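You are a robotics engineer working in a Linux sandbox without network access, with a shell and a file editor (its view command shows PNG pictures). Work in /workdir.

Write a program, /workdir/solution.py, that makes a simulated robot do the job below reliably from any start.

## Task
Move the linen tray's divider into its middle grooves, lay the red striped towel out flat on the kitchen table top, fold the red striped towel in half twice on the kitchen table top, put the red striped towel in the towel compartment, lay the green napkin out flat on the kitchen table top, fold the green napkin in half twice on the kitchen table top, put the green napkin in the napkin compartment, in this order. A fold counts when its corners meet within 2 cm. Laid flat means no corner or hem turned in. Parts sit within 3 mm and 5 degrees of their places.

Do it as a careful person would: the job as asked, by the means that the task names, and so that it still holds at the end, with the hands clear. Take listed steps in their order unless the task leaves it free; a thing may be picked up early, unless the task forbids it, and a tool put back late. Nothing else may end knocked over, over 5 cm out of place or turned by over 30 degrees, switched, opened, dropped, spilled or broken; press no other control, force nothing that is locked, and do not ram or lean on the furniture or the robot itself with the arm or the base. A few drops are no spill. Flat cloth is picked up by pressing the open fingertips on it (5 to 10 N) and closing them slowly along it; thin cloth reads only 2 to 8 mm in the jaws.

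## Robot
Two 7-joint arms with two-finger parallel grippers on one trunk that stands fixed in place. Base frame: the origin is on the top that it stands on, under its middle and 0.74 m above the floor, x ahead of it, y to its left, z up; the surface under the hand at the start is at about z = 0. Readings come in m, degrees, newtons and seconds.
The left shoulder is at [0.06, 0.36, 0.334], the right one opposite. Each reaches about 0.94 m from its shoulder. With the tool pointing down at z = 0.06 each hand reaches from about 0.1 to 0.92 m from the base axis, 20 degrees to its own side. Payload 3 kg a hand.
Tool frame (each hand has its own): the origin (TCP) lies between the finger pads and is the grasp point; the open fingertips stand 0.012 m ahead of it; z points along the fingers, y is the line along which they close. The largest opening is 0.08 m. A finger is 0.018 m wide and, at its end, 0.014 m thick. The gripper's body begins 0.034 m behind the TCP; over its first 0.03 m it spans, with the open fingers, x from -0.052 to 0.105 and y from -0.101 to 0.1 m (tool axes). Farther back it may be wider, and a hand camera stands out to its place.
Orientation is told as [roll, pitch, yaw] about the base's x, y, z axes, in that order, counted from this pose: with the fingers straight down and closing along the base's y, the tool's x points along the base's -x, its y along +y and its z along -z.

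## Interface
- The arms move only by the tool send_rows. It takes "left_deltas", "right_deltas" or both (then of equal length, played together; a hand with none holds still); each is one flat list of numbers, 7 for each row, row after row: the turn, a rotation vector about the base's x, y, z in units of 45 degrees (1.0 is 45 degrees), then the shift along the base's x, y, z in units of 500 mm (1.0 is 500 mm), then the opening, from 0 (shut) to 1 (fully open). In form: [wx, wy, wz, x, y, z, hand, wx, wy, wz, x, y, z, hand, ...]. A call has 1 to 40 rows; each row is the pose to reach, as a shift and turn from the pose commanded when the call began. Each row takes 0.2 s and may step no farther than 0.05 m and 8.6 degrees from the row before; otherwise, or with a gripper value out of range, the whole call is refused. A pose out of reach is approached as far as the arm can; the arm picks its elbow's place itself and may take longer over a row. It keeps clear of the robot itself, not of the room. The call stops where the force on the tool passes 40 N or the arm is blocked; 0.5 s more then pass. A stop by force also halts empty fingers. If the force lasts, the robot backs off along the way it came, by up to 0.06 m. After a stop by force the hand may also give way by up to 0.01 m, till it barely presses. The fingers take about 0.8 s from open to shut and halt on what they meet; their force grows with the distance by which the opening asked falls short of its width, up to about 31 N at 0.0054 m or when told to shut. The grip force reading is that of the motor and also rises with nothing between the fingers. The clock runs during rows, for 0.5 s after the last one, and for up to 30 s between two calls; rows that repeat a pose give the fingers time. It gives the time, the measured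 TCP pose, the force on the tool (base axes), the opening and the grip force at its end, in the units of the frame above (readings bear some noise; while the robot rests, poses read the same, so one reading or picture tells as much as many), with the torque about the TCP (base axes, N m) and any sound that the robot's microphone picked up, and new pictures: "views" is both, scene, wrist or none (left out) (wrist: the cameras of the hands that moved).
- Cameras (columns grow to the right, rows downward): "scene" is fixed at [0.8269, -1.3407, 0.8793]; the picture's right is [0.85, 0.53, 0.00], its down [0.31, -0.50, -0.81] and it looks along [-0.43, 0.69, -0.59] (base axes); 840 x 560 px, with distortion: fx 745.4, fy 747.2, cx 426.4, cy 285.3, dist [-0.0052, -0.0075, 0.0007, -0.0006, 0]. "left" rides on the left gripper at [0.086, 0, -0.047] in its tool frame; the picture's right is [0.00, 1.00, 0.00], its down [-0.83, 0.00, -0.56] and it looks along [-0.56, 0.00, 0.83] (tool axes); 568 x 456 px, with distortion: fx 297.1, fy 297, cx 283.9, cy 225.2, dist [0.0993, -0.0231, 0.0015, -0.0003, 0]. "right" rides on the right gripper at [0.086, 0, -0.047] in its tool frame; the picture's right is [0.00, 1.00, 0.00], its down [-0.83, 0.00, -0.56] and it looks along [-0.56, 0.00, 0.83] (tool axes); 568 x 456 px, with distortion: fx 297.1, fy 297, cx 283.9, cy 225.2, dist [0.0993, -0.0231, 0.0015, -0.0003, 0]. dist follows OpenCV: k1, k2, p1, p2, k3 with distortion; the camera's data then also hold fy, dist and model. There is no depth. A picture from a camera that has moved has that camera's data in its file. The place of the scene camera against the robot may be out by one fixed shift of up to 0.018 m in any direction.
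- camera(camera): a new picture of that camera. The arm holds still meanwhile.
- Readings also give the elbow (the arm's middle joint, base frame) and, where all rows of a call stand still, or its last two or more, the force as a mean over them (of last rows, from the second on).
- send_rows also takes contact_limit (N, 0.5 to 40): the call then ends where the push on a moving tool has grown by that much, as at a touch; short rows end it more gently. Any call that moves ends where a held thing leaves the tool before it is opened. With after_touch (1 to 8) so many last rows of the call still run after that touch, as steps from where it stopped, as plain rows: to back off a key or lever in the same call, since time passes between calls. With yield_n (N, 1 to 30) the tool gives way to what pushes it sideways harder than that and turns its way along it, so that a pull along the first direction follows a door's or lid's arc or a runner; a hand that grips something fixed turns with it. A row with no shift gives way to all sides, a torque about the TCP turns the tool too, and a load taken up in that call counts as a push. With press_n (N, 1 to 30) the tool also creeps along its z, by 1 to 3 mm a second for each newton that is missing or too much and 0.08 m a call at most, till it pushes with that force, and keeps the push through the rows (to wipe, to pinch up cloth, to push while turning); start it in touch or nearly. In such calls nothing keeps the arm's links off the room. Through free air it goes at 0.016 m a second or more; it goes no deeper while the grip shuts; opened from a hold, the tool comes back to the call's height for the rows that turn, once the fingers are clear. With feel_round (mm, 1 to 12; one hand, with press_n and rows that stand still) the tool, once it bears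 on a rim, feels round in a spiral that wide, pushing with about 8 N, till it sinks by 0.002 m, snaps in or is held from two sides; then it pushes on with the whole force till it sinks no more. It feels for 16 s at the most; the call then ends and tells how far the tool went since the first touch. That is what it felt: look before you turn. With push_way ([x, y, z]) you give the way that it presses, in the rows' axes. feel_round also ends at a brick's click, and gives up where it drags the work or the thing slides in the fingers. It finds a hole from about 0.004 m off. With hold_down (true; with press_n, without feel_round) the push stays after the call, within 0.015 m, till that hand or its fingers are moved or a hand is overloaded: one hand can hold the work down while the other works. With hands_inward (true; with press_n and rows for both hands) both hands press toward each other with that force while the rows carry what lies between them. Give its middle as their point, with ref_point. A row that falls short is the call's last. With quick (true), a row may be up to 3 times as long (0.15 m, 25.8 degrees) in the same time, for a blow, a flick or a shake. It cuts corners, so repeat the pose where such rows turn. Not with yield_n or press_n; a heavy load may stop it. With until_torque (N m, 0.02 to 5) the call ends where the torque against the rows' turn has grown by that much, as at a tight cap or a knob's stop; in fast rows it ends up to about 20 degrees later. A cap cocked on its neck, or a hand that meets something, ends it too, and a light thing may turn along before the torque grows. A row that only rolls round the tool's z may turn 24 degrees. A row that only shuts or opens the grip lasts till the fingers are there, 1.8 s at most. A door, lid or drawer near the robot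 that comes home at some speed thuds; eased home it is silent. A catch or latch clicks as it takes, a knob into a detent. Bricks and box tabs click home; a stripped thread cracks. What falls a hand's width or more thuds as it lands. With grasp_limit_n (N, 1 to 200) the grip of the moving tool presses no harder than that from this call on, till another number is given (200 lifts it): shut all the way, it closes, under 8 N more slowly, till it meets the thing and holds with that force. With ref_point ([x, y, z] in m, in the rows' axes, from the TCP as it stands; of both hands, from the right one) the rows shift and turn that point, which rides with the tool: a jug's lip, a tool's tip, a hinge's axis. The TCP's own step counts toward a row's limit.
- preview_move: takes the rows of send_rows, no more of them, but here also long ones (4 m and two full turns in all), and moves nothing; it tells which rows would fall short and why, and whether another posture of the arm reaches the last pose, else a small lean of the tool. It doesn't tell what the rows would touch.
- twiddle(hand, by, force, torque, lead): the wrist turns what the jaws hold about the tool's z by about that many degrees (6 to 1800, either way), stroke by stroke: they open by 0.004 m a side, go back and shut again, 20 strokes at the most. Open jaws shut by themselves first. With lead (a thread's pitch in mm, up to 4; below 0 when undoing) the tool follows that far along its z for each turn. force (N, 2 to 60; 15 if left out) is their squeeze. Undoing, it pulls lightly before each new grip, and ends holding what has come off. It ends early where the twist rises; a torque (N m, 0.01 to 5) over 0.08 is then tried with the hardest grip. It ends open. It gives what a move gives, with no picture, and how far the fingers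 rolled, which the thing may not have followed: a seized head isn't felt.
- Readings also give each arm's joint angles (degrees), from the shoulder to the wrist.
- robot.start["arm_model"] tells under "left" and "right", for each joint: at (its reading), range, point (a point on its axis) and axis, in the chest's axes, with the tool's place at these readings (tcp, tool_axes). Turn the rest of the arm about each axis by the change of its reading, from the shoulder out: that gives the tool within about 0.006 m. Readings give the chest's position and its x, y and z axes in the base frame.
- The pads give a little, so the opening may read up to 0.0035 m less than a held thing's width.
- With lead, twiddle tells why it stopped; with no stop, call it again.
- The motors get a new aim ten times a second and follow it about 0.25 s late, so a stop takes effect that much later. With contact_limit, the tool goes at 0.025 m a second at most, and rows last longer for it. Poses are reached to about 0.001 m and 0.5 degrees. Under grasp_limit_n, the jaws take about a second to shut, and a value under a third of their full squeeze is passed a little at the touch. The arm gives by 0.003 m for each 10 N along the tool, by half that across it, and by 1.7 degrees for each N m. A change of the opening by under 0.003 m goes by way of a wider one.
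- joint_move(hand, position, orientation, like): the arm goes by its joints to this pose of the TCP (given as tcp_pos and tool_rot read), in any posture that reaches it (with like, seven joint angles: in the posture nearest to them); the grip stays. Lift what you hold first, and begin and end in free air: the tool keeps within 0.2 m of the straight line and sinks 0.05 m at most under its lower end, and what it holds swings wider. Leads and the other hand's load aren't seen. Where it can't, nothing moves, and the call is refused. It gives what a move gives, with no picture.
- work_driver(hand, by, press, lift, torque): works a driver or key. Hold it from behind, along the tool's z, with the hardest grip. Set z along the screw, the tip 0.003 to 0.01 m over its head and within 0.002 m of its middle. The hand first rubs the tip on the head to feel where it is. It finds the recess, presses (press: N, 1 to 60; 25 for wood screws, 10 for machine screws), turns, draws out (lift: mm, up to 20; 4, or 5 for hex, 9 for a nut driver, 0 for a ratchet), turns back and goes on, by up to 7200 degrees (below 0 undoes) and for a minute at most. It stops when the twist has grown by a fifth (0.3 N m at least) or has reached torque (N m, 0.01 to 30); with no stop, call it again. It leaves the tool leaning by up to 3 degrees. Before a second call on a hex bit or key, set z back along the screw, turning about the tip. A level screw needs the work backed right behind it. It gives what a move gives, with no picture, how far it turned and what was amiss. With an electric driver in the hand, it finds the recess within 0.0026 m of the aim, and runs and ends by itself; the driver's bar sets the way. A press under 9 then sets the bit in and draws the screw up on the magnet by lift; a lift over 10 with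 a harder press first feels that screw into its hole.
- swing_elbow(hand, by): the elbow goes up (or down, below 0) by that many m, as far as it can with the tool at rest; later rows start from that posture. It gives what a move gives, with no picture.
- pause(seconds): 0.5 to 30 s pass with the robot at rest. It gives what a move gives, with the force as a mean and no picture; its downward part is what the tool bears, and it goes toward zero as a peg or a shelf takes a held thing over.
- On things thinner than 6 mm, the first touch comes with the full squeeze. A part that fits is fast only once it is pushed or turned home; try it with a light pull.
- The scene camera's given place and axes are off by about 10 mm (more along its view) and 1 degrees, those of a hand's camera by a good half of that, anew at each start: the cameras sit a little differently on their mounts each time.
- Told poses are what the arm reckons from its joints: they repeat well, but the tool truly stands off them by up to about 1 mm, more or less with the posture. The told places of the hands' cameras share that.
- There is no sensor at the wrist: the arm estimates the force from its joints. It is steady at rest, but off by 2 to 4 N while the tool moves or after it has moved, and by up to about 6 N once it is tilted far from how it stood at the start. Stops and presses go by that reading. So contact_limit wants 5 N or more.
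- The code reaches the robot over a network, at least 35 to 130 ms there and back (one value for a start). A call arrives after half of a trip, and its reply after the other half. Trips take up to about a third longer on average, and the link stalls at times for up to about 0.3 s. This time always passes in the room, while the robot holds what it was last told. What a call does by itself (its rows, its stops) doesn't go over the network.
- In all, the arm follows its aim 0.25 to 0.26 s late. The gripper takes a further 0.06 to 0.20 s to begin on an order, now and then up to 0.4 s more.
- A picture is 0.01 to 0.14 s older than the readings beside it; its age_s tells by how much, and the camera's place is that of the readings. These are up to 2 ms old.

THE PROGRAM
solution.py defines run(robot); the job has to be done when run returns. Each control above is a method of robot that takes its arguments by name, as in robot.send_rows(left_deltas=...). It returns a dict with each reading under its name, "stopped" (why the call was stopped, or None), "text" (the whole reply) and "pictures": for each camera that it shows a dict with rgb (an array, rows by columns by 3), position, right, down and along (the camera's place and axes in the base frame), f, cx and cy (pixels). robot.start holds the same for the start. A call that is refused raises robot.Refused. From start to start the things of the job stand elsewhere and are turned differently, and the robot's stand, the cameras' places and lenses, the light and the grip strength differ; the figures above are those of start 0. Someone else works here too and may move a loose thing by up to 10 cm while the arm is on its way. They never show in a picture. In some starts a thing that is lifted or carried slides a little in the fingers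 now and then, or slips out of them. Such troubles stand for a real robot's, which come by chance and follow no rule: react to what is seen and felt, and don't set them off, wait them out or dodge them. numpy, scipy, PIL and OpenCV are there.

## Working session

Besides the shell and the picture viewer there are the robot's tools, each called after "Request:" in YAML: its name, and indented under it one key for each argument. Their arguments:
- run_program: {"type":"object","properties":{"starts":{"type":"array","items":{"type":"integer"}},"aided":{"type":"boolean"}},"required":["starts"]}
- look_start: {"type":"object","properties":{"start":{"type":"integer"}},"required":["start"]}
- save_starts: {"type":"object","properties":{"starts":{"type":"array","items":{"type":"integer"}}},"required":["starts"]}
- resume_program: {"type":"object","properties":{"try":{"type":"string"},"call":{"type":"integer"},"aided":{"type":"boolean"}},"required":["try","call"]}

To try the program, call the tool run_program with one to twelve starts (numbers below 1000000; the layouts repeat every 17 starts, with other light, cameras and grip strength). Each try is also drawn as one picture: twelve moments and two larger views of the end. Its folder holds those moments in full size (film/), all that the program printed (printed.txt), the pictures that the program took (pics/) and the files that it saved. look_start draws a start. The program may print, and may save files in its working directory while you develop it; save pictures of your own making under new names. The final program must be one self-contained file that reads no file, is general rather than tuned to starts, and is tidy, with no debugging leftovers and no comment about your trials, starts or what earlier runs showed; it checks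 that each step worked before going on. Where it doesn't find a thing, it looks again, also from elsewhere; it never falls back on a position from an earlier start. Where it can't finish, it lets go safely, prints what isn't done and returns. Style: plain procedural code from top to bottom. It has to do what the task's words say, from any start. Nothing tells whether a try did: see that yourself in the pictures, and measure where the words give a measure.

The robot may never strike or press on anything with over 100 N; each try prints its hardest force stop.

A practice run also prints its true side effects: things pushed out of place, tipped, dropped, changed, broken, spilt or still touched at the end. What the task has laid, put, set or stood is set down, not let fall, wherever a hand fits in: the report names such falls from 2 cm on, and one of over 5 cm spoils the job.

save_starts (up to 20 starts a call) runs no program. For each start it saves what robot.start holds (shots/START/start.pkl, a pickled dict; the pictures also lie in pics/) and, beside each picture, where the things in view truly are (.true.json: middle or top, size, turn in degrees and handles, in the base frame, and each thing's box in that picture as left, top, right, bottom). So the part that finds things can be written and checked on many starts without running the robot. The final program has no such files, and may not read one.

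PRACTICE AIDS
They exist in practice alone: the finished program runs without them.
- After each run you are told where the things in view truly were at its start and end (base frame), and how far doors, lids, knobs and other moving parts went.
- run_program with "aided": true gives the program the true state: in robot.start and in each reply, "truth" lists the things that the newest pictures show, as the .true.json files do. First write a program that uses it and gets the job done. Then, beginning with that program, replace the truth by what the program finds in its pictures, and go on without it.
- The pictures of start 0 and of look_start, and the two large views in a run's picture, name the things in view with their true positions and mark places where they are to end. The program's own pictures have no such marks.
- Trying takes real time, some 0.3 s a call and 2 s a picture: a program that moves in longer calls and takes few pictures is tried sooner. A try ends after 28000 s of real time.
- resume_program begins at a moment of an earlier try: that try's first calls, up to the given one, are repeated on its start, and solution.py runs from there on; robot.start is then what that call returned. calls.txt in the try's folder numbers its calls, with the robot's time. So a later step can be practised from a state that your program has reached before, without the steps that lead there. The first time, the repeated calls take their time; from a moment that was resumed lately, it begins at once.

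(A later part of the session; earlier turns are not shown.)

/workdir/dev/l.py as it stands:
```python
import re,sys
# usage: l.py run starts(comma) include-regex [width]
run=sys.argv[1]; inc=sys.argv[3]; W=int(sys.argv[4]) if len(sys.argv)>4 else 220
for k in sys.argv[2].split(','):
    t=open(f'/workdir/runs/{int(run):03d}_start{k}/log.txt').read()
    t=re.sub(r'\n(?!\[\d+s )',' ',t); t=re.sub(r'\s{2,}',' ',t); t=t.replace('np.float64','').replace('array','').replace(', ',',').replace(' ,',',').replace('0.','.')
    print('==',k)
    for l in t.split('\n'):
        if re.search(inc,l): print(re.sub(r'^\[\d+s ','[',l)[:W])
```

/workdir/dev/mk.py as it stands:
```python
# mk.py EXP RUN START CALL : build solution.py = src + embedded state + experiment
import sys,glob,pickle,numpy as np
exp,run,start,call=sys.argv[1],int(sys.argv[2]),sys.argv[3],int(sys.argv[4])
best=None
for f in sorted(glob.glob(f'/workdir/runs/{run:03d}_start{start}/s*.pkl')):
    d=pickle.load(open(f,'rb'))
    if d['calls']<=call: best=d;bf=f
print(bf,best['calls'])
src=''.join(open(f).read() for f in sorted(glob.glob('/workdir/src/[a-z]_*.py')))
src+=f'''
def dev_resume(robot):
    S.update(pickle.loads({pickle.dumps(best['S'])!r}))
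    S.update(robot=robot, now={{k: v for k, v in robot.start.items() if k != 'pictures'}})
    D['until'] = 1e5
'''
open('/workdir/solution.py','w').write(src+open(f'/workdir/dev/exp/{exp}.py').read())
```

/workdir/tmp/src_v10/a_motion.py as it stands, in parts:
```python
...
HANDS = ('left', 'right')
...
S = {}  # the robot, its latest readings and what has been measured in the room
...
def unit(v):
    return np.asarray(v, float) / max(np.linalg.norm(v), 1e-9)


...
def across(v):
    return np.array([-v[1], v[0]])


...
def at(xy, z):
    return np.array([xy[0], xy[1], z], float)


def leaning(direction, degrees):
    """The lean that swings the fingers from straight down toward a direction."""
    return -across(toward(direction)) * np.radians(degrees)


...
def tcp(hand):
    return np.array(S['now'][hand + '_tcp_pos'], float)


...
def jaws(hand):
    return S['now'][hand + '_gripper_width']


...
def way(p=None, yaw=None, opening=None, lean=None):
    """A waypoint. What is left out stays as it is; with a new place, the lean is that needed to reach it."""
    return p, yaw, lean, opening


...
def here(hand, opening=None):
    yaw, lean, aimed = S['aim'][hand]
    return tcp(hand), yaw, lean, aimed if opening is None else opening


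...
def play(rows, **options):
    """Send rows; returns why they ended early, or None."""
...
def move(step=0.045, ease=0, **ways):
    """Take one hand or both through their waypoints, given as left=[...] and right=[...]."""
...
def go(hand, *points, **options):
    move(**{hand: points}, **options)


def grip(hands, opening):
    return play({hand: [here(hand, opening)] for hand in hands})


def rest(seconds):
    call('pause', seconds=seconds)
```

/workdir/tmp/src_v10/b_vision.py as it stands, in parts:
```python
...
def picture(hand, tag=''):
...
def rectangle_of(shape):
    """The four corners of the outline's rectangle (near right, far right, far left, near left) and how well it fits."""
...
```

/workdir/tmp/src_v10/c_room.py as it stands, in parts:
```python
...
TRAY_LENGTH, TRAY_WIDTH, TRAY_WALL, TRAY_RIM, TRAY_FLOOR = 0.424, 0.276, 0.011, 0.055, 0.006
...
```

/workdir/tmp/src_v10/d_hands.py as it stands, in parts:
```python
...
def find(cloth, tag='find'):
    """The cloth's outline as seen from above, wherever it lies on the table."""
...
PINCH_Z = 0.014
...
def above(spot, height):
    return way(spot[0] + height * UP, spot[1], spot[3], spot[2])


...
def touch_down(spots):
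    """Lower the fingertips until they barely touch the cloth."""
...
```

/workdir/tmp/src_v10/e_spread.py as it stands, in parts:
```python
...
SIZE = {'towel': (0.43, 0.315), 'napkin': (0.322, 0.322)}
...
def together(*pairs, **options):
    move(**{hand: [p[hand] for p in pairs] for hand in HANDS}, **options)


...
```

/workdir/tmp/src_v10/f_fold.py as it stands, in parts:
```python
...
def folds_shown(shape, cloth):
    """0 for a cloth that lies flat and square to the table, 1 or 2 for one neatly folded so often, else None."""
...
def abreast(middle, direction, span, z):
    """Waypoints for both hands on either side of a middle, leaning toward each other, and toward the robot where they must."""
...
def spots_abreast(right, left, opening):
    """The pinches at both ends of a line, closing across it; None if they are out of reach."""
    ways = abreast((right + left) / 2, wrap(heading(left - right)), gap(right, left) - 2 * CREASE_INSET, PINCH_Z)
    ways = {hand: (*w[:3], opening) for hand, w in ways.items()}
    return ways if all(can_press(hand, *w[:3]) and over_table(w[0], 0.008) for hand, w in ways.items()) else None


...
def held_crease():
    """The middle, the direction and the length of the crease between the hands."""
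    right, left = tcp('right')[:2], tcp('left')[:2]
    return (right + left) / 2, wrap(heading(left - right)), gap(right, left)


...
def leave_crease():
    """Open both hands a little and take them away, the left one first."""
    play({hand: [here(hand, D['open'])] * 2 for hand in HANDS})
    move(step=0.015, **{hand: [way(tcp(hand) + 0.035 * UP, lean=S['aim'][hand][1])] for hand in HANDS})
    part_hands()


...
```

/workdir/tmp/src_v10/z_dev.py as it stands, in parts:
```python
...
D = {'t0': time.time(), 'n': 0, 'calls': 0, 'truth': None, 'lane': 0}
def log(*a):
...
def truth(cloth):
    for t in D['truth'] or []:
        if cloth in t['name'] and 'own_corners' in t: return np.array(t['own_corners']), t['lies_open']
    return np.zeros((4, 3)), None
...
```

Request:
resume_program:
  try: "016_start8"
  call: 120
  aided: true

```text
start 8: the program ran to its end; ended at 329 s after 49 calls; force stops 1, the hardest at 40 N; side effects: none; picture: runs/019_start8/film.png
truly, at the start (base frame, m): tray divider middle [0.243, -0.097, 0.045], turned 90.0 degrees; red striped towel middle [0.178, -0.674, 0.016], its own corners [[0.197, -0.75, 0.001], [0.277, -0.643, 0.001], [0.192, -0.558, 0.015], [0.015, -0.692, 0.001]], 32% lying open; towel compartment top [0.457, -0.097, 0.006], turned 90.0 degrees; green napkin middle [0.502, -0.695, 0.024], its own corners [[0.468, -0.682, 0.001], [0.519, -0.575, 0.001], [0.452, -0.665, 0.035], [0.508, -0.843, 0.001]], 19% lying open; napkin compartment top [0.249, -0.097, 0.006], turned 90.0 degrees; linen tray middle [0.353, -0.097, 0.028], turned 90.0 degrees
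truly, at the end (base frame, m): tray divider middle [0.243, -0.097, 0.045], turned 90.0 degrees; red striped towel middle [0.438, 0.284, 0.003], its own corners [[0.573, 0.174, 0.001], [0.293, 0.183, 0.008], [0.278, 0.187, 0.001], [0.595, 0.185, 0.005]], 49% lying open; towel compartment top [0.457, -0.097, 0.006], turned 90.0 degrees; green napkin middle [0.502, -0.695, 0.024], its own corners [[0.468, -0.682, 0.001], [0.519, -0.575, 0.001], [0.452, -0.665, 0.035], [0.508, -0.843, 0.001]], 19% lying open; napkin compartment top [0.249, -0.097, 0.006], turned 90.0 degrees; linen tray middle [0.353, -0.097, 0.028], turned 90.0 degrees
```

```bash
cd /workdir/dev; python l.py 19 8 . 200 | grep -v 'PINCH\|still'; python o.py raw 4 470 ../runs/019_start8/s*_{lfirst,two,unr,unl}.pkl
```

```text
== 8
[235.7 c1] [[.591,.171,.003],[.277,.171,.007],[.273,.173,.002],[.589,.176,.001]]
[248.2 c9] LFIRST R .05 L .0042 [[0,13,-1],[1,17,0],[1,16,-1],[1,10,0]]
[255.0 c13] TWO R .0024 L .0042 [[-20,2,-1],[24,6,2],[10,10,-1],[-5,8,1]]
[259.5 c16] UNR R .0504 L .0042 [[-14,5,-1],[8,15,0],[2,16,-1],[1,12,1]]
[265.1 c19] UNL R .0504 L .0504 [[-14,-3,-1],[7,9,0],[1,9,-1],[2,3,1]]
[278.6 c23] RESHUT L [.437,.376,.015] [0,-8,-91] F[2,-1,11] w.0038 g33 q[18,21,-13,150,61,15,-145]
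[278.6 c24] LFIRST R .0504 L .0038 [[-11,8,-1],[6,18,1],[1,17,-1],[2,11,1]]
[284.6 c28] TWO R .0024 L .0038 [[-22,1,-1],[24,8,1],[11,10,-1],[-4,8,2]]
[288.1 c31] UNR R .0504 L .0038 [[-18,5,-1],[11,15,1],[3,17,-1],[0,12,2]]
[297.1 c34] UNL R .0504 L .05 [[-17,-2,-1],[9,9,0],[2,10,-1],[2,3,2]]
[311.0 c38] RESHUT L [.438,.377,.015] [0,-8,-91] F[0,-1,10] w.0038 g34 q[17,21,-13,150,59,15,-144]
[311.0 c39] LFIRST R .0504 L .0038 [[-15,8,-1],[8,19,0],[3,19,-1],[3,13,2]]
[316.8 c43] TWO R .0024 L .0038 [[-25,4,-2],[24,11,1],[12,14,-1],[-2,12,4]]
[32.2 c46] UNR R .0497 L .0038 [[-18,9,-2],[16,16,1],[6,19,-1],[5,17,4]]
[328.6 c49] UNL R .0497 L .05 [[-18,3,-2],[16,12,1],[5,14,-1],[6,9,4]] 
```

View /workdir/tmp/m.jpg

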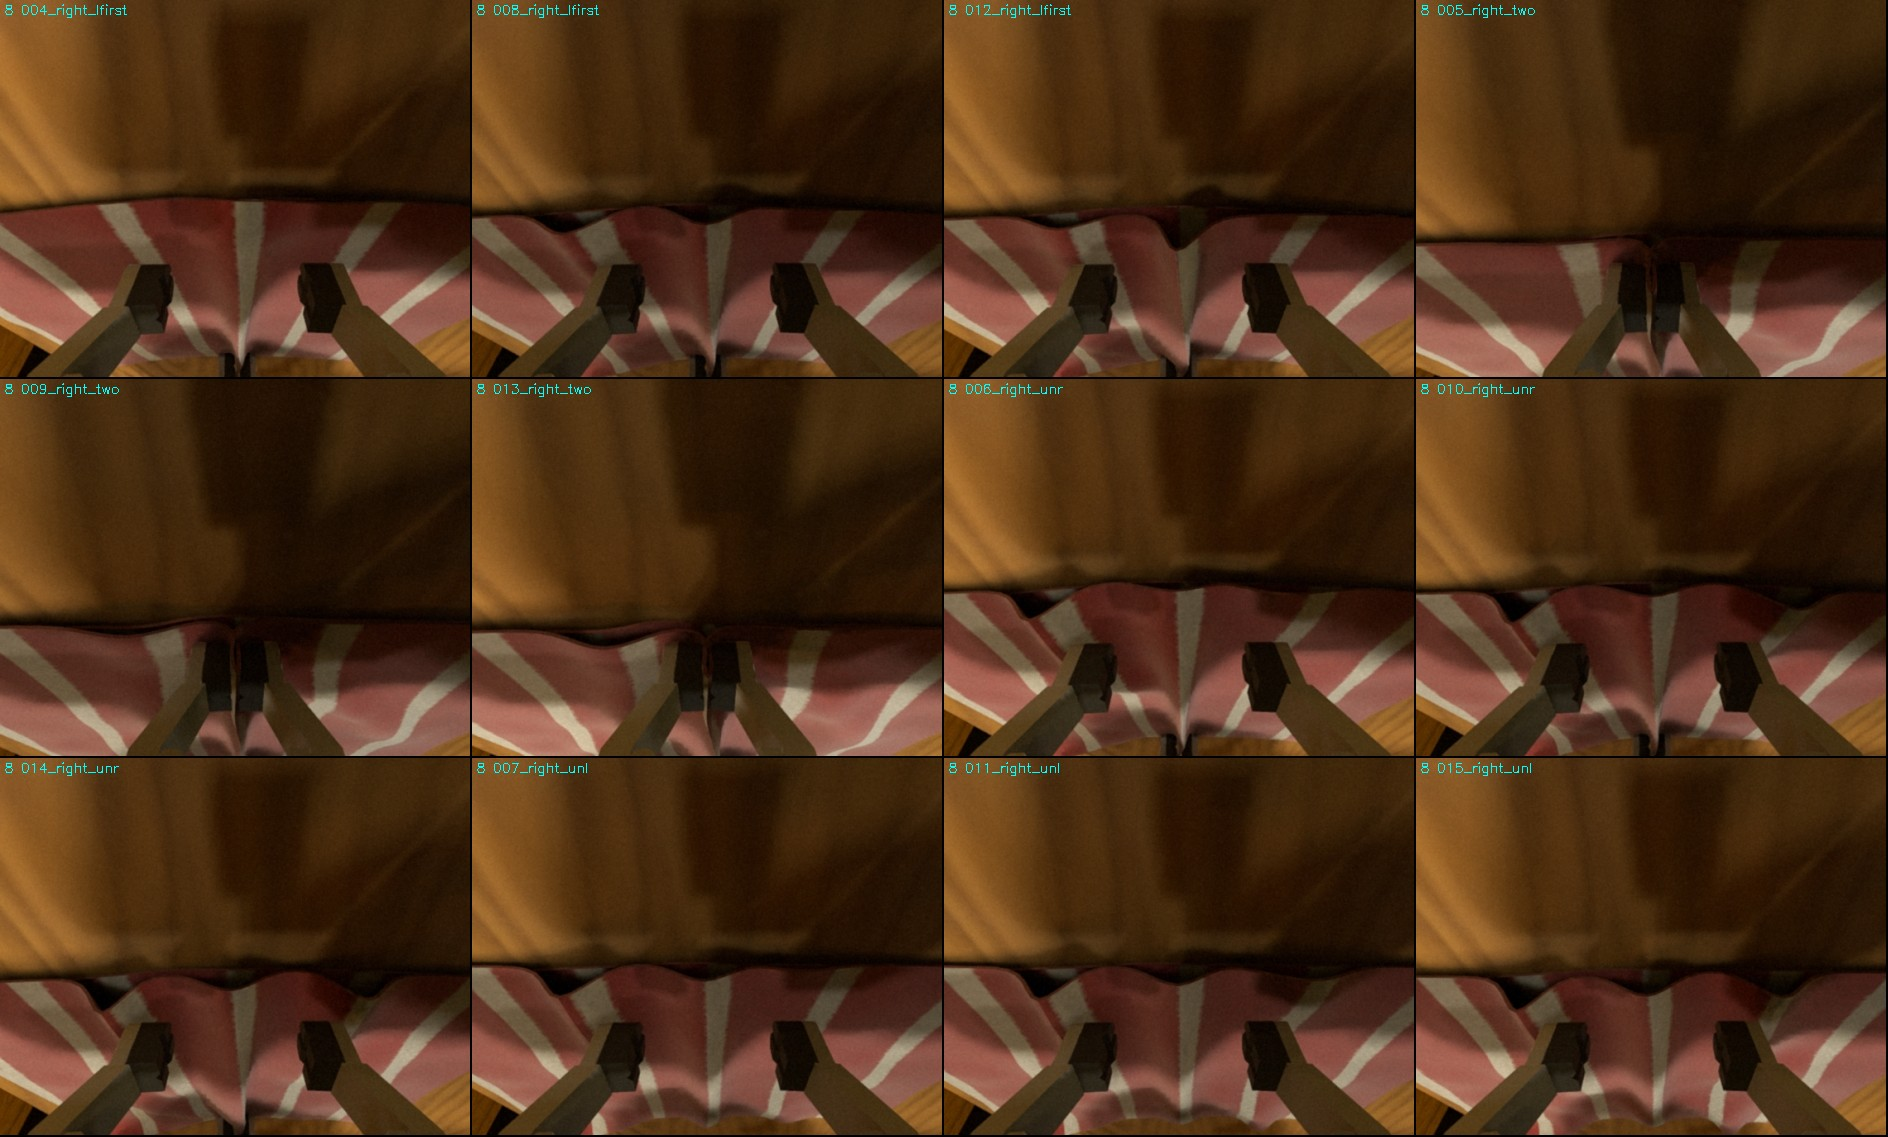

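```bash
cd /workdir; cat > dev/exp/e2.py <<'E'

def T(tag, hand='right'):
    picture(hand, tag); c = truth(D['cloth'])[0]
    log(tag.upper(), 'R', jaws('right'), tcp('right'), 'L', jaws('left'), tcp('left'), (np.round((c - D['c0']) * 1000)).astype(int).tolist())
def run(robot):
    dev_resume(robot); cloth = D['cloth'] = 'towel'
    try:
        shape = find(cloth); D['c0'] = truth(cloth)[0]; log(D['c0'])
        quad = rectangle_of(shape)['quad']; right, left = (quad[0] + quad[1]) / 2, (quad[2] + quad[3]) / 2
        along = unit(left - right); shift = -0.0015 * across(along); right, left = right + shift, left + shift
        spots = spots_abreast(right, left + 0.006 * along, 0.05); yaw = spots['right'][1]
        lean = leaning(yaw, 8)
        first = way(at(left - 0.008 * along, PINCH_Z), yaw, 0.05, lean)
        move(left=[way((0.46, 0.56, 0.2), -90, 0.05)], right=[way(at(first[0], 0.12), yaw, 0.05, lean)])
        go('right', above(first, 0.022), step=0.03)
        touch_down({'right': first})
        play({'right': [here('right', w) for w in [0.05, 0.05, *np.linspace(0.05, 0.01, 6), 0.01]]}, press_n=10); T('one')
        z = tcp('right')[2] + 0.0025
        go('right', way(at(tcp('right'), z + 0.004), lean=lean)); 
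        go('right', way(at(tcp('right'), z), opening=0.045, lean=lean), way(at(tcp('right'), z + 0.003), lean=lean), way(at((left + right) / 2, z + 0.003), lean=lean), step=0.025); T('open')
        go('right', way(at((left + right) / 2, z), lean=lean))
        play({'right': [here('right', w) for w in [*np.linspace(0.045, 0.008, 5), 0.008]]}); T('mid')
        go('right', way(opening=0.045), way(opening=0.045), way(at(tcp('right'), z + 0.003), lean=lean), way(at(spots['right'][0], z + 0.003), lean=lean), step=0.025); T('end')
        go('left', above(spots['left'], 0.08), above(spots['left'], 0.03))
        move(step=0.015, **{h: [way(at(spots[h][0], z), lean=spots[h][2])] for h in HANDS})
        play({h: [here(h, w) for w in [*np.linspace(0.045, 0, 5), 0]] for h in HANDS}); grip(HANDS, 0); T('two'); T('two', 'left')
        middle, direction, span = held_crease()
        half, front, rim = SIZE[cloth][1] / 2, S['table']['front'], S['tray']['middle'][1] + TRAY_WIDTH / 2
        y, out = rim + 0.135 + span / 2, front + 0.038
        lifted = [((max(middle[0], front - 0.15), y - 0.01), half + 0.03), ((out, y - 0.015), half + 0.03)]
        laid = [((out, y - 0.015), half - 0.055), ((front - 0.05, y), 0.07), ((front - 0.1, y), 0.045), ((front + 0.02 - half, y), 0.034)]
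        together(abreast(middle, direction, span, 0.05), *[abreast(p, 90, span, z) for p, z in lifted], step=0.025, ease=3)
        rest(0.5); D['c0'] = 0; T('hung')
        together(*[abreast(p, 90, span, z) for p, z in laid], step=0.02); T('laid')
        leave_crease()
        shape = find(cloth); log(folds_shown(shape, cloth))
    except Exception:
        log(traceback.format_exc())
E
python dev/mk.py e2 16 8 120
```

```text
/workdir/runs/016_start8/s031_left_find.pkl 120
```

Request:
resume_program:
  try: "016_start8"
  call: 120
  aided: true

```text
start 8: the program ran to its end; ended at 278 s after 33 calls; force stops 0; side effects: none; picture: runs/020_start8/film.png
truly, at the start (base frame, m): tray divider middle [0.243, -0.097, 0.045], turned 90.0 degrees; red striped towel middle [0.178, -0.674, 0.016], its own corners [[0.197, -0.75, 0.001], [0.277, -0.643, 0.001], [0.192, -0.558, 0.015], [0.015, -0.692, 0.001]], 32% lying open; towel compartment top [0.457, -0.097, 0.006], turned 90.0 degrees; green napkin middle [0.502, -0.695, 0.024], its own corners [[0.468, -0.682, 0.001], [0.519, -0.575, 0.001], [0.452, -0.665, 0.035], [0.508, -0.843, 0.001]], 19% lying open; napkin compartment top [0.249, -0.097, 0.006], turned 90.0 degrees; linen tray middle [0.353, -0.097, 0.028], turned 90.0 degrees
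truly, at the end (base frame, m): tray divider middle [0.243, -0.097, 0.045], turned 90.0 degrees; red striped towel middle [0.433, 0.275, 0.002], its own corners [[0.591, 0.171, 0.003], [0.277, 0.171, 0.007], [0.273, 0.173, 0.002], [0.589, 0.176, 0.001]], 51% lying open; towel compartment top [0.457, -0.097, 0.006], turned 90.0 degrees; green napkin middle [0.502, -0.695, 0.024], its own corners [[0.468, -0.682, 0.001], [0.519, -0.575, 0.001], [0.452, -0.665, 0.035], [0.508, -0.843, 0.001]], 19% lying open; napkin compartment top [0.249, -0.097, 0.006], turned 90.0 degrees; linen tray middle [0.353, -0.097, 0.028], turned 90.0 degrees
```

```bash
cd /workdir/dev; python l.py 20 8 . 260 | grep -v 'PINCH\|still'; python o.py raw 3 560 $(ls ../runs/020_start8/s*.pkl | tail -9)
```

```text
== 8
[235.7 c1] [[.591,.171,.003],[.277,.171,.007],[.273,.173,.002],[.589,.176,.001]]
[241.3 c3] !! out of reach ['right hand out of reach,approached as far as the arm can: row 3 (row 3: the arm is stretched; short by .01 m and .0 degrees)'] R [.436,.375,.046] [0,-7,89] F[-2,0,0] w.05 g0 q[58,82,12,28,-9,62,-25]
[242.2 c4] elbow [58.6,82.0,12.0,28.9,-9.1,62.6,-25.8] R [.436,.375,.046] [0,-7,89] F[0,0,0] w.05 g0 q[58,82,12,28,-9,62,-25]
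[243.1 c5] !! out of reach ['right hand out of reach,approached as far as the arm can: row 1 (row 1: the arm is stretched; short by .007 m and .0 degrees)'] R [.436,.375,.042] [0,-7,89] F[-2,-1,2] w.05 g0 q[58,83,11,27,-8,63,-25]
[244.5 c6] !! out of reach ['right hand out of reach,approached as far as the arm can: row 3 (row 3: the arm is stretched; short by .006 m and .0 degrees)'] R [.435,.375,.037] [0,-8,89] F[-1,-2,0] w.05 g0 q[59,84,11,26,-8,63,-26]
[245.5 c7] !! out of reach ['right hand out of reach,approached as far as the arm can: row 2 (row 2: the arm is stretched; short by .0 m and .0 degrees)'] R [.435,.374,.033] [0,-8,89] F[-1,0,1] w.05 g0 q[59,84,11,26,-8,62,-26]
[245.5 c8] ONE R .05 [.4348,.3744,.0333] L .05 [.4601,.5603,.1999] [[0,0,0],[0,0,0],[0,0,0],[0,0,0]]
[249.3 c11] OPEN R .0451 [.436,.2778,.0398] L .05 [.4602,.5602,.1999] [[0,0,0],[0,0,0],[0,0,0],[0,0,0]]
[252.2 c14] MID R .008 [.4354,.277,.0351] L .05 [.4602,.5601,.1999] [[0,0,0],[0,0,0],[0,0,0],[0,0,0]]
[254.4 c16] END R .0448 [.4336,.1819,.039] L .05 [.4602,.5601,.1998] [[0,0,0],[0,0,0],[0,0,0],[0,0,0]]
[26.4 c21] TWO R .0 [.4342,.1825,.036] L .0 [.4369,.3771,.0358] [[0,0,0],[0,0,0],[0,0,0],[0,0,0]]
[26.4 c22] TWO R .0 [.4342,.1825,.036] L .0 [.4369,.3771,.0358] [[0,0,0],[0,0,0],[0,0,0],[0,0,0]]
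[266.0 c25] HUNG R .0 [.6454,.1607,.1877] L .0 [.6445,.3561,.1879] [[591,171,3],[277,171,7],[273,173,2],[589,176,1]]
[269.8 c27] LAID R .0 [.4693,.1763,.0335] L .0 [.4691,.3704,.0343] [[591,171,3],[277,171,7],[273,173,2],[589,176,1]]
[278.0 c33] RECT [[.2731,.1672],[.5904,.1677],[.5938,.387],[.2772,.3851]] [.0042,.0027,.0002,.0019] .004 .2186 .317 .0699 [[[.591,.171,.003],[.277,.171,.007],[.273,.173,.002],[.589,.176,.001]],.51]
[278.0 c33] 1 
```

View /workdir/tmp/m.jpg

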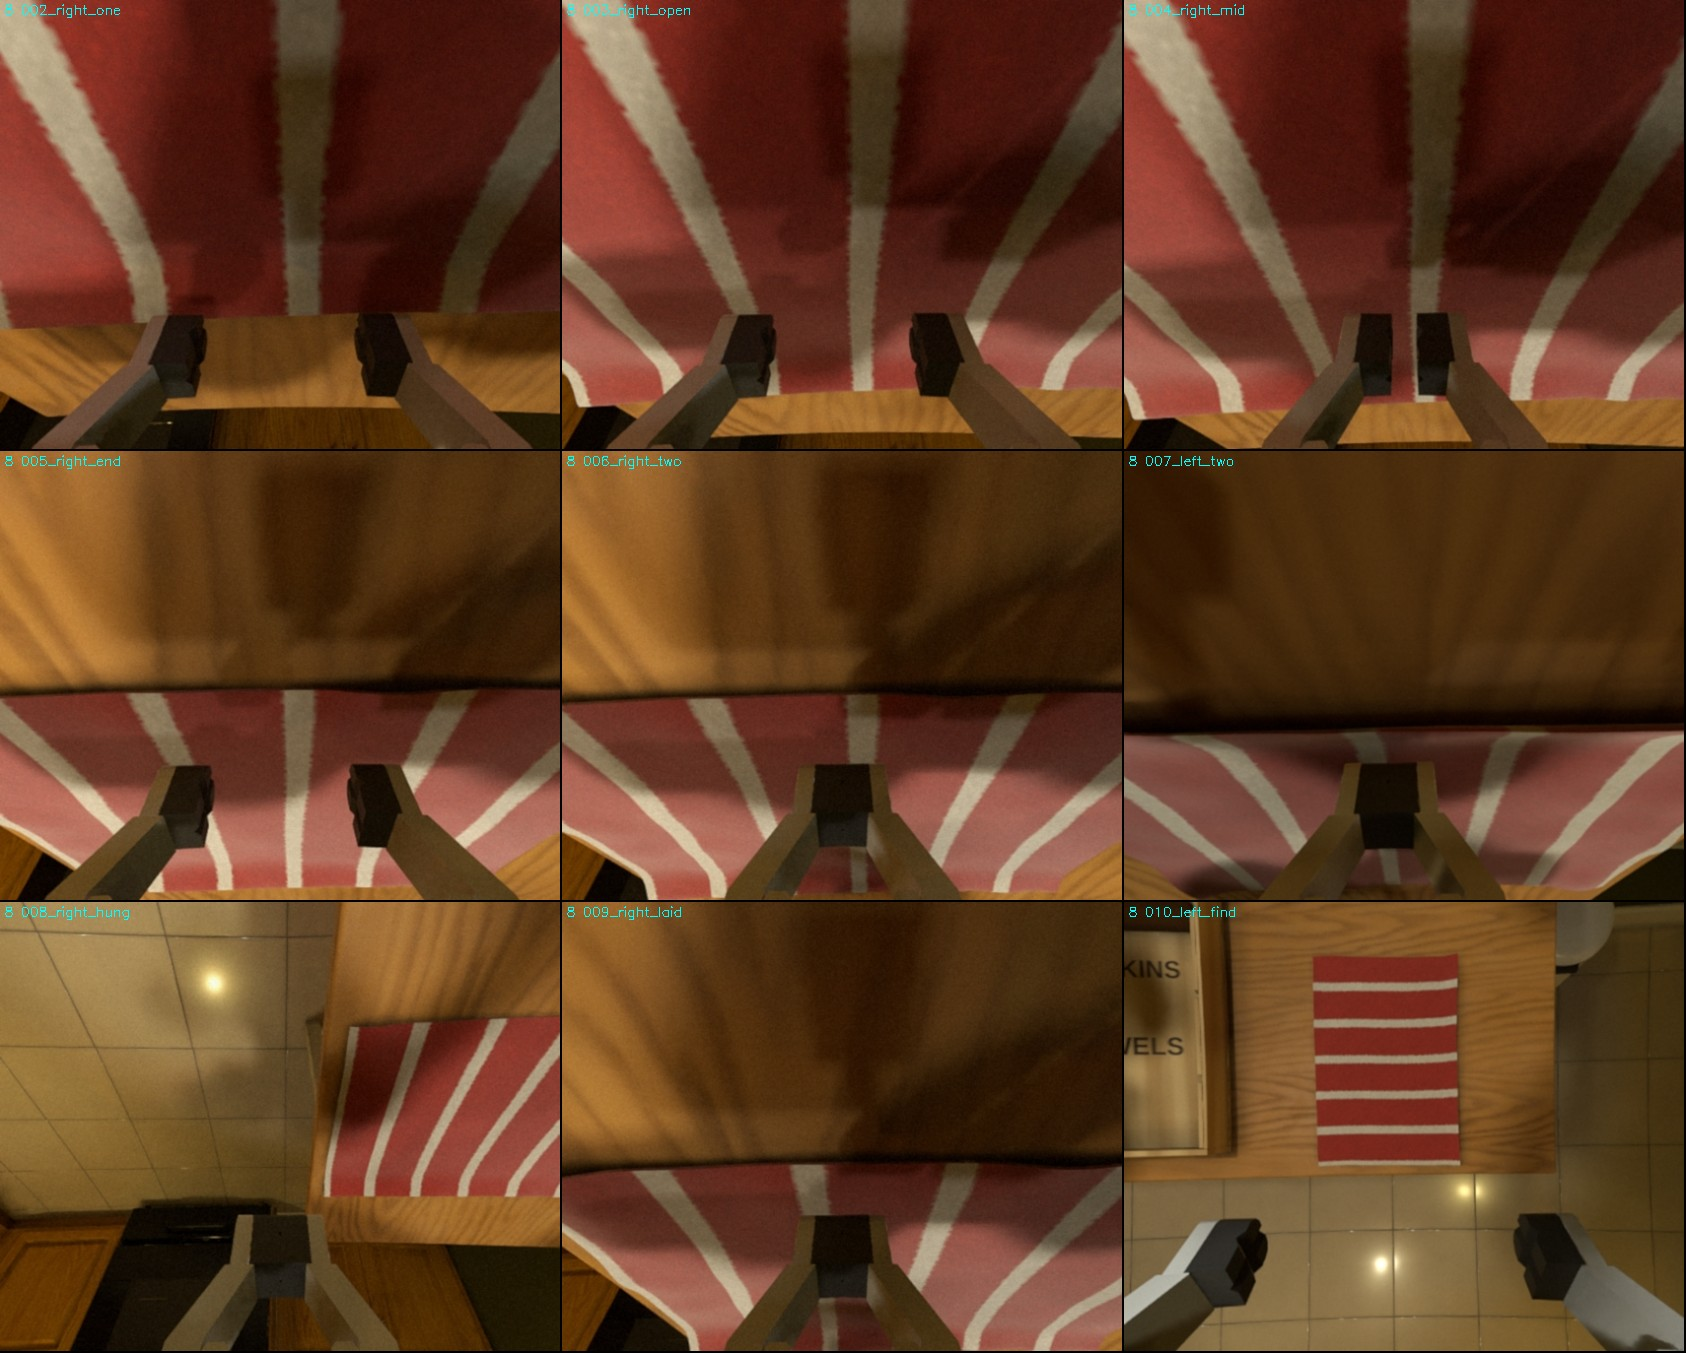

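```bash
cd /workdir && wc -l src/*.py && cat src/a_motion.py
```

```text
  265 src/a_motion.py
  281 src/b_vision.py
  133 src/c_room.py
  310 src/d_hands.py
  349 src/e_spread.py
  233 src/f_fold.py
   64 src/z_dev.py
 1635 total
"""Set the linen tray's divider, then lay out, fold twice and put away the towel and the napkin.

Lengths are in metres and angles in degrees, in the robot's base frame.
"""
import cv2
import numpy as np
from scipy.optimize import least_squares
from scipy.spatial.transform import Rotation

HANDS = ('left', 'right')
OTHER = {'left': 'right', 'right': 'left'}
SIDE = {'left': 1, 'right': -1}
SHOULDER = {'left': np.array([0.06, 0.36]), 'right': np.array([0.06, -0.36])}
SHOULDER_Z = 0.334
FINGERS_DOWN = np.diag([-1.0, 1.0, -1.0])
CAMERA_IN_TOOL = np.array([0.086, 0.0, -0.047])
CAMERA_SLANT = 34
BODY = np.array([(x, y, -0.034) for x in (-0.052, 0, 0.052) for y in np.linspace(-0.101, 0.101, 9)]
                + [(x, y, -0.034) for x in (0.08, 0.105) for y in (-0.035, 0, 0.035)])
WIDE = 0.08
UP = np.array([0.0, 0.0, 1.0])

S = {}  # the robot, its latest readings and what has been measured in the room


class Trouble(Exception):
    """A step did not work."""


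# ---------------------------------------------------------------- geometry

def unit(v):
    return np.asarray(v, float) / max(np.linalg.norm(v), 1e-9)


def gap(a, b):
    return float(np.linalg.norm(np.asarray(a, float) - b))


def heading(v):
    return float(np.degrees(np.arctan2(v[1], v[0])))


def toward(degrees):
    return np.array([np.cos(np.radians(degrees)), np.sin(np.radians(degrees))])


def across(v):
    return np.array([-v[1], v[0]])


def wrap(angle, period=360):
    return (angle + period / 2) % period - period / 2


def at(xy, z):
    return np.array([xy[0], xy[1], z], float)


def leaning(direction, degrees):
    """The lean that swings the fingers from straight down toward a direction."""
    return -across(toward(direction)) * np.radians(degrees)


def tool_axes(yaw, lean):
    turn = Rotation.from_rotvec([lean[0], lean[1], 0]) * Rotation.from_euler('z', yaw, degrees=True)
    return turn.as_matrix() @ FINGERS_DOWN


def bearing(hand, p):
    return heading(np.asarray(p[:2]) - SHOULDER[hand])


def radius(hand, p):
    return gap(p[:2], SHOULDER[hand])


def reaches(hand, p, lean):
    """Whether the wrist is neither too far from the shoulder nor too near."""
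    fingers = tool_axes(0, lean)[:, 2]
    wrist = p - 0.21 * fingers
    s = fingers[:2] @ toward(bearing(hand, wrist))
    out, up = radius(hand, wrist) - 0.088 * np.sqrt(1 - s * s), wrist[2] - 0.088 * s - SHOULDER_Z
    return np.hypot(out, up) <= 0.685 and out >= np.interp(p[2], [0.02, 0.15, 0.3], [0.198, 0.255, 0.28])


def headroom(p, yaw, lean):
    """How far the gripper's body stays over the table, the tray's rim and the divider."""
    body = p + BODY @ tool_axes(yaw, lean).T
    along = (body[:, :2] - S['tray']['middle']) @ S['tray']['along']
    under = np.where(over_tray(body, 0.006), np.where(np.abs(along) < 0.055, DIVIDER_TOP, TRAY_RIM), 0)
    return float(np.min(body[:, 2] - under))


def least_lean(hand, p, yaw):
    """The least lean with which the arm reaches a place and the gripper's body clears the tray."""
    leans = (leaning(bearing(hand, p), degrees) for degrees in sorted(range(-44, 86, 2), key=abs))
    lean = next((lean for lean in leans if reaches(hand, p, lean)), np.zeros(2))
    if p[2] > 0.08:
        return lean
    leans = (lean + leaning(-90 if p[1] > S['tray']['middle'][1] else 90, degrees) for degrees in range(0, 33, 2))
    return max(leans, key=lambda lean: min(headroom(p, yaw, lean), 0.005))


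def easy_yaw(hand, p, yaw, period=360):
    """The equivalent yaw nearest to the middle of the wrist's range."""
    middle = bearing(hand, p) - 45 * SIDE[hand]
    return middle + wrap(yaw - middle, period)


# ---------------------------------------------------------------- motion

def call(control, **arguments):
    try:
        reply = getattr(S['robot'], control)(**arguments)
    except S['robot'].Refused as refusal:
        raise Trouble(f'{control} was refused: {refusal}')
    S['now'].update({k: v for k, v in reply.items() if k != 'pictures'})
    dev_call(reply)
    return reply


def tcp(hand):
    return np.array(S['now'][hand + '_tcp_pos'], float)


def axes(hand):
    return Rotation.from_euler('xyz', S['now'][hand + '_tool_rot'], degrees=True).as_matrix() @ FINGERS_DOWN


def jaws(hand):
    return S['now'][hand + '_gripper_width']


def squeeze(hand):
    return S['now'][hand + '_grasp_force']


def holding(hand):
    return S['aim'][hand][2] == 0 and jaws(hand) > 0.0004


def read_aim(hand, near_yaw, opening):
    """Take the measured orientation as the commanded one."""
    lean = Rotation.align_vectors([axes(hand)[:, 2]], [-UP])[0]
    yaw = heading((lean.inv().as_matrix() @ axes(hand) @ FINGERS_DOWN)[:, 0])
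    S['aim'][hand] = (near_yaw + wrap(yaw - near_yaw), lean.as_rotvec()[:2], opening)


def way(p=None, yaw=None, opening=None, lean=None):
    """A waypoint. What is left out stays as it is; with a new place, the lean is that needed to reach it."""
    return p, yaw, lean, opening


def viewpoint(camera, yaw, slant):
    """The waypoint that puts a hand's camera at a place, looking so far up from straight down."""
    lean = leaning(yaw, slant - CAMERA_SLANT)
    return way(np.array(camera, float) - tool_axes(yaw, lean) @ CAMERA_IN_TOOL, yaw, WIDE, lean)


def here(hand, opening=None):
    yaw, lean, aimed = S['aim'][hand]
    return tcp(hand), yaw, lean, aimed if opening is None else opening


def between(a, b, share):
    return tuple(x + share * (y - x) for x, y in zip(a, b))


def turn_between(a, b):
    return np.degrees(Rotation.from_matrix(tool_axes(*a[1:3]) @ tool_axes(*b[1:3]).T).magnitude())


def plan(ways, step, ease):
    """Rows through the waypoints of one hand or both. With ease, they start and end gently over so many rows."""
    nodes = {}
    for hand, points in ways.items():
        nodes[hand] = [here(hand)]
        for p, yaw, lean, opening in points:
            if p is not None:
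                p = np.array(p, float)
                lean = least_lean(hand, p, nodes[hand][-1][1] if yaw is None else yaw) if lean is None else np.array(lean, float)
            nodes[hand].append(tuple(old if new is None else new for old, new in zip(nodes[hand][-1], (p, yaw, lean, opening))))
    legs = []
    for k in range(len(points)):
        rows = 1e-3
        for path in nodes.values():
            parts = [between(path[k], path[k + 1], share) for share in np.linspace(0, 1, 7)]
            turn = 6 * max(turn_between(a, b) for a, b in zip(parts, parts[1:]))
            rows = max(rows, gap(path[k][0], path[k + 1][0]) / step, turn / 8.0)
        legs.append(rows if ease else np.ceil(rows))
    ends = np.r_[0, np.cumsum(legs)]
    count = int(np.ceil(ends[-1] + ease))
    pace = np.minimum(np.minimum(np.arange(count), np.arange(count)[::-1]) + 0.5, max(ease, 0.5))
    places = np.interp(np.cumsum(pace) / pace.sum() * ends[-1], ends, np.arange(len(ends)))
    leg = np.minimum(places.astype(int), len(legs) - 1)
    return {hand: [between(path[k], path[k + 1], s - k) for k, s in zip(leg, places)] for hand, path in nodes.items()}


def deltas(hand, rows):
    flat = []
    for p, yaw, lean, opening in rows:
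        turn = Rotation.from_matrix(tool_axes(yaw, lean) @ axes(hand).T).as_rotvec(degrees=True)
        flat += [*(turn / 45), *((p - tcp(hand)) / 0.5), np.clip(opening / WIDE, 0, 1)]
    return [float(x) for x in flat]


def play(rows, **options):
    """Send rows; returns why they ended early, or None."""
    for first in range(0, len(next(iter(rows.values()))), 40):
        part = {hand: rows[hand][first:first + 40] for hand in rows}
        reply = call('send_rows', **{hand + '_deltas': deltas(hand, part[hand]) for hand in part}, **options)
        why = reply['stopped'] or ('out of reach' if 'out of reach' in reply['text'] else None)
        for hand in part:
            S['aim'][hand] = part[hand][-1][1:]
            if why:
                row = min(part[hand], key=lambda r: gap(r[0], tcp(hand)) + 0.1 * np.linalg.norm(tool_axes(*r[1:3]) - axes(hand)))
                read_aim(hand, row[1], row[3])
        if why:
            log('   !!', why[:110], [l for l in reply['text'].split('\n') if 'out of reach' in l], *[st(h) for h in rows])
            return why
    return None


def raise_elbow(hand, beyond):
    """Bring an elbow that has swung sideways by so many degrees back up, and a shoulder that has turned over back round."""
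    q = S['now'][hand + '_joint angles']
    try:
        if abs(q[2]) > 90 and S['aim'][hand][2] > 0 and tcp(hand)[2] > 0.2:
            call('joint_move', hand=hand, position=tcp(hand).tolist(), orientation=list(S['now'][hand + '_tool_rot']),
                 like=[float(angle) for angle in (wrap(q[0] + q[2]), -q[1], 0, q[3], 0, q[5], q[6])])
            log('UNFLIP', q, st(hand))
        elif abs(q[2]) >= beyond:
            call('swing_elbow', hand=hand, by=0.3)
            log('elbow', q, st(hand))
    except Trouble as trouble:
        log('ELBOW refused', trouble, q)


def move(step=0.045, ease=0, **ways):
    """Take one hand or both through their waypoints, given as left=[...] and right=[...]."""
    rows = plan(ways, step, ease)
    why = play(rows)
    if why and 'in row 1 ' in why and 'left the tool' not in why:  # a push that was left over from the last call
        rows = plan(ways, step, ease)
        why = play(rows)
    if why == 'out of reach':
        for hand in rows:
            raise_elbow(hand, 10)
        done = min(range(len(rows[hand])), key=lambda k: sum(gap(rows[h][k][0], tcp(h)) + 0.002 * turn_between(rows[h][k], here(h)) for h in rows))
        why = play(plan({h: rows[h][done:][::-3][::-1] for h in rows}, step, 0))
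    if why and ('left the tool' in why or any(gap(rows[h][-1][0], tcp(h)) > 0.012 for h in rows)):
        raise Trouble(why)


def go(hand, *points, **options):
    move(**{hand: points}, **options)


def grip(hands, opening):
    return play({hand: [here(hand, opening)] for hand in hands})


def rest(seconds):
    call('pause', seconds=seconds)
```

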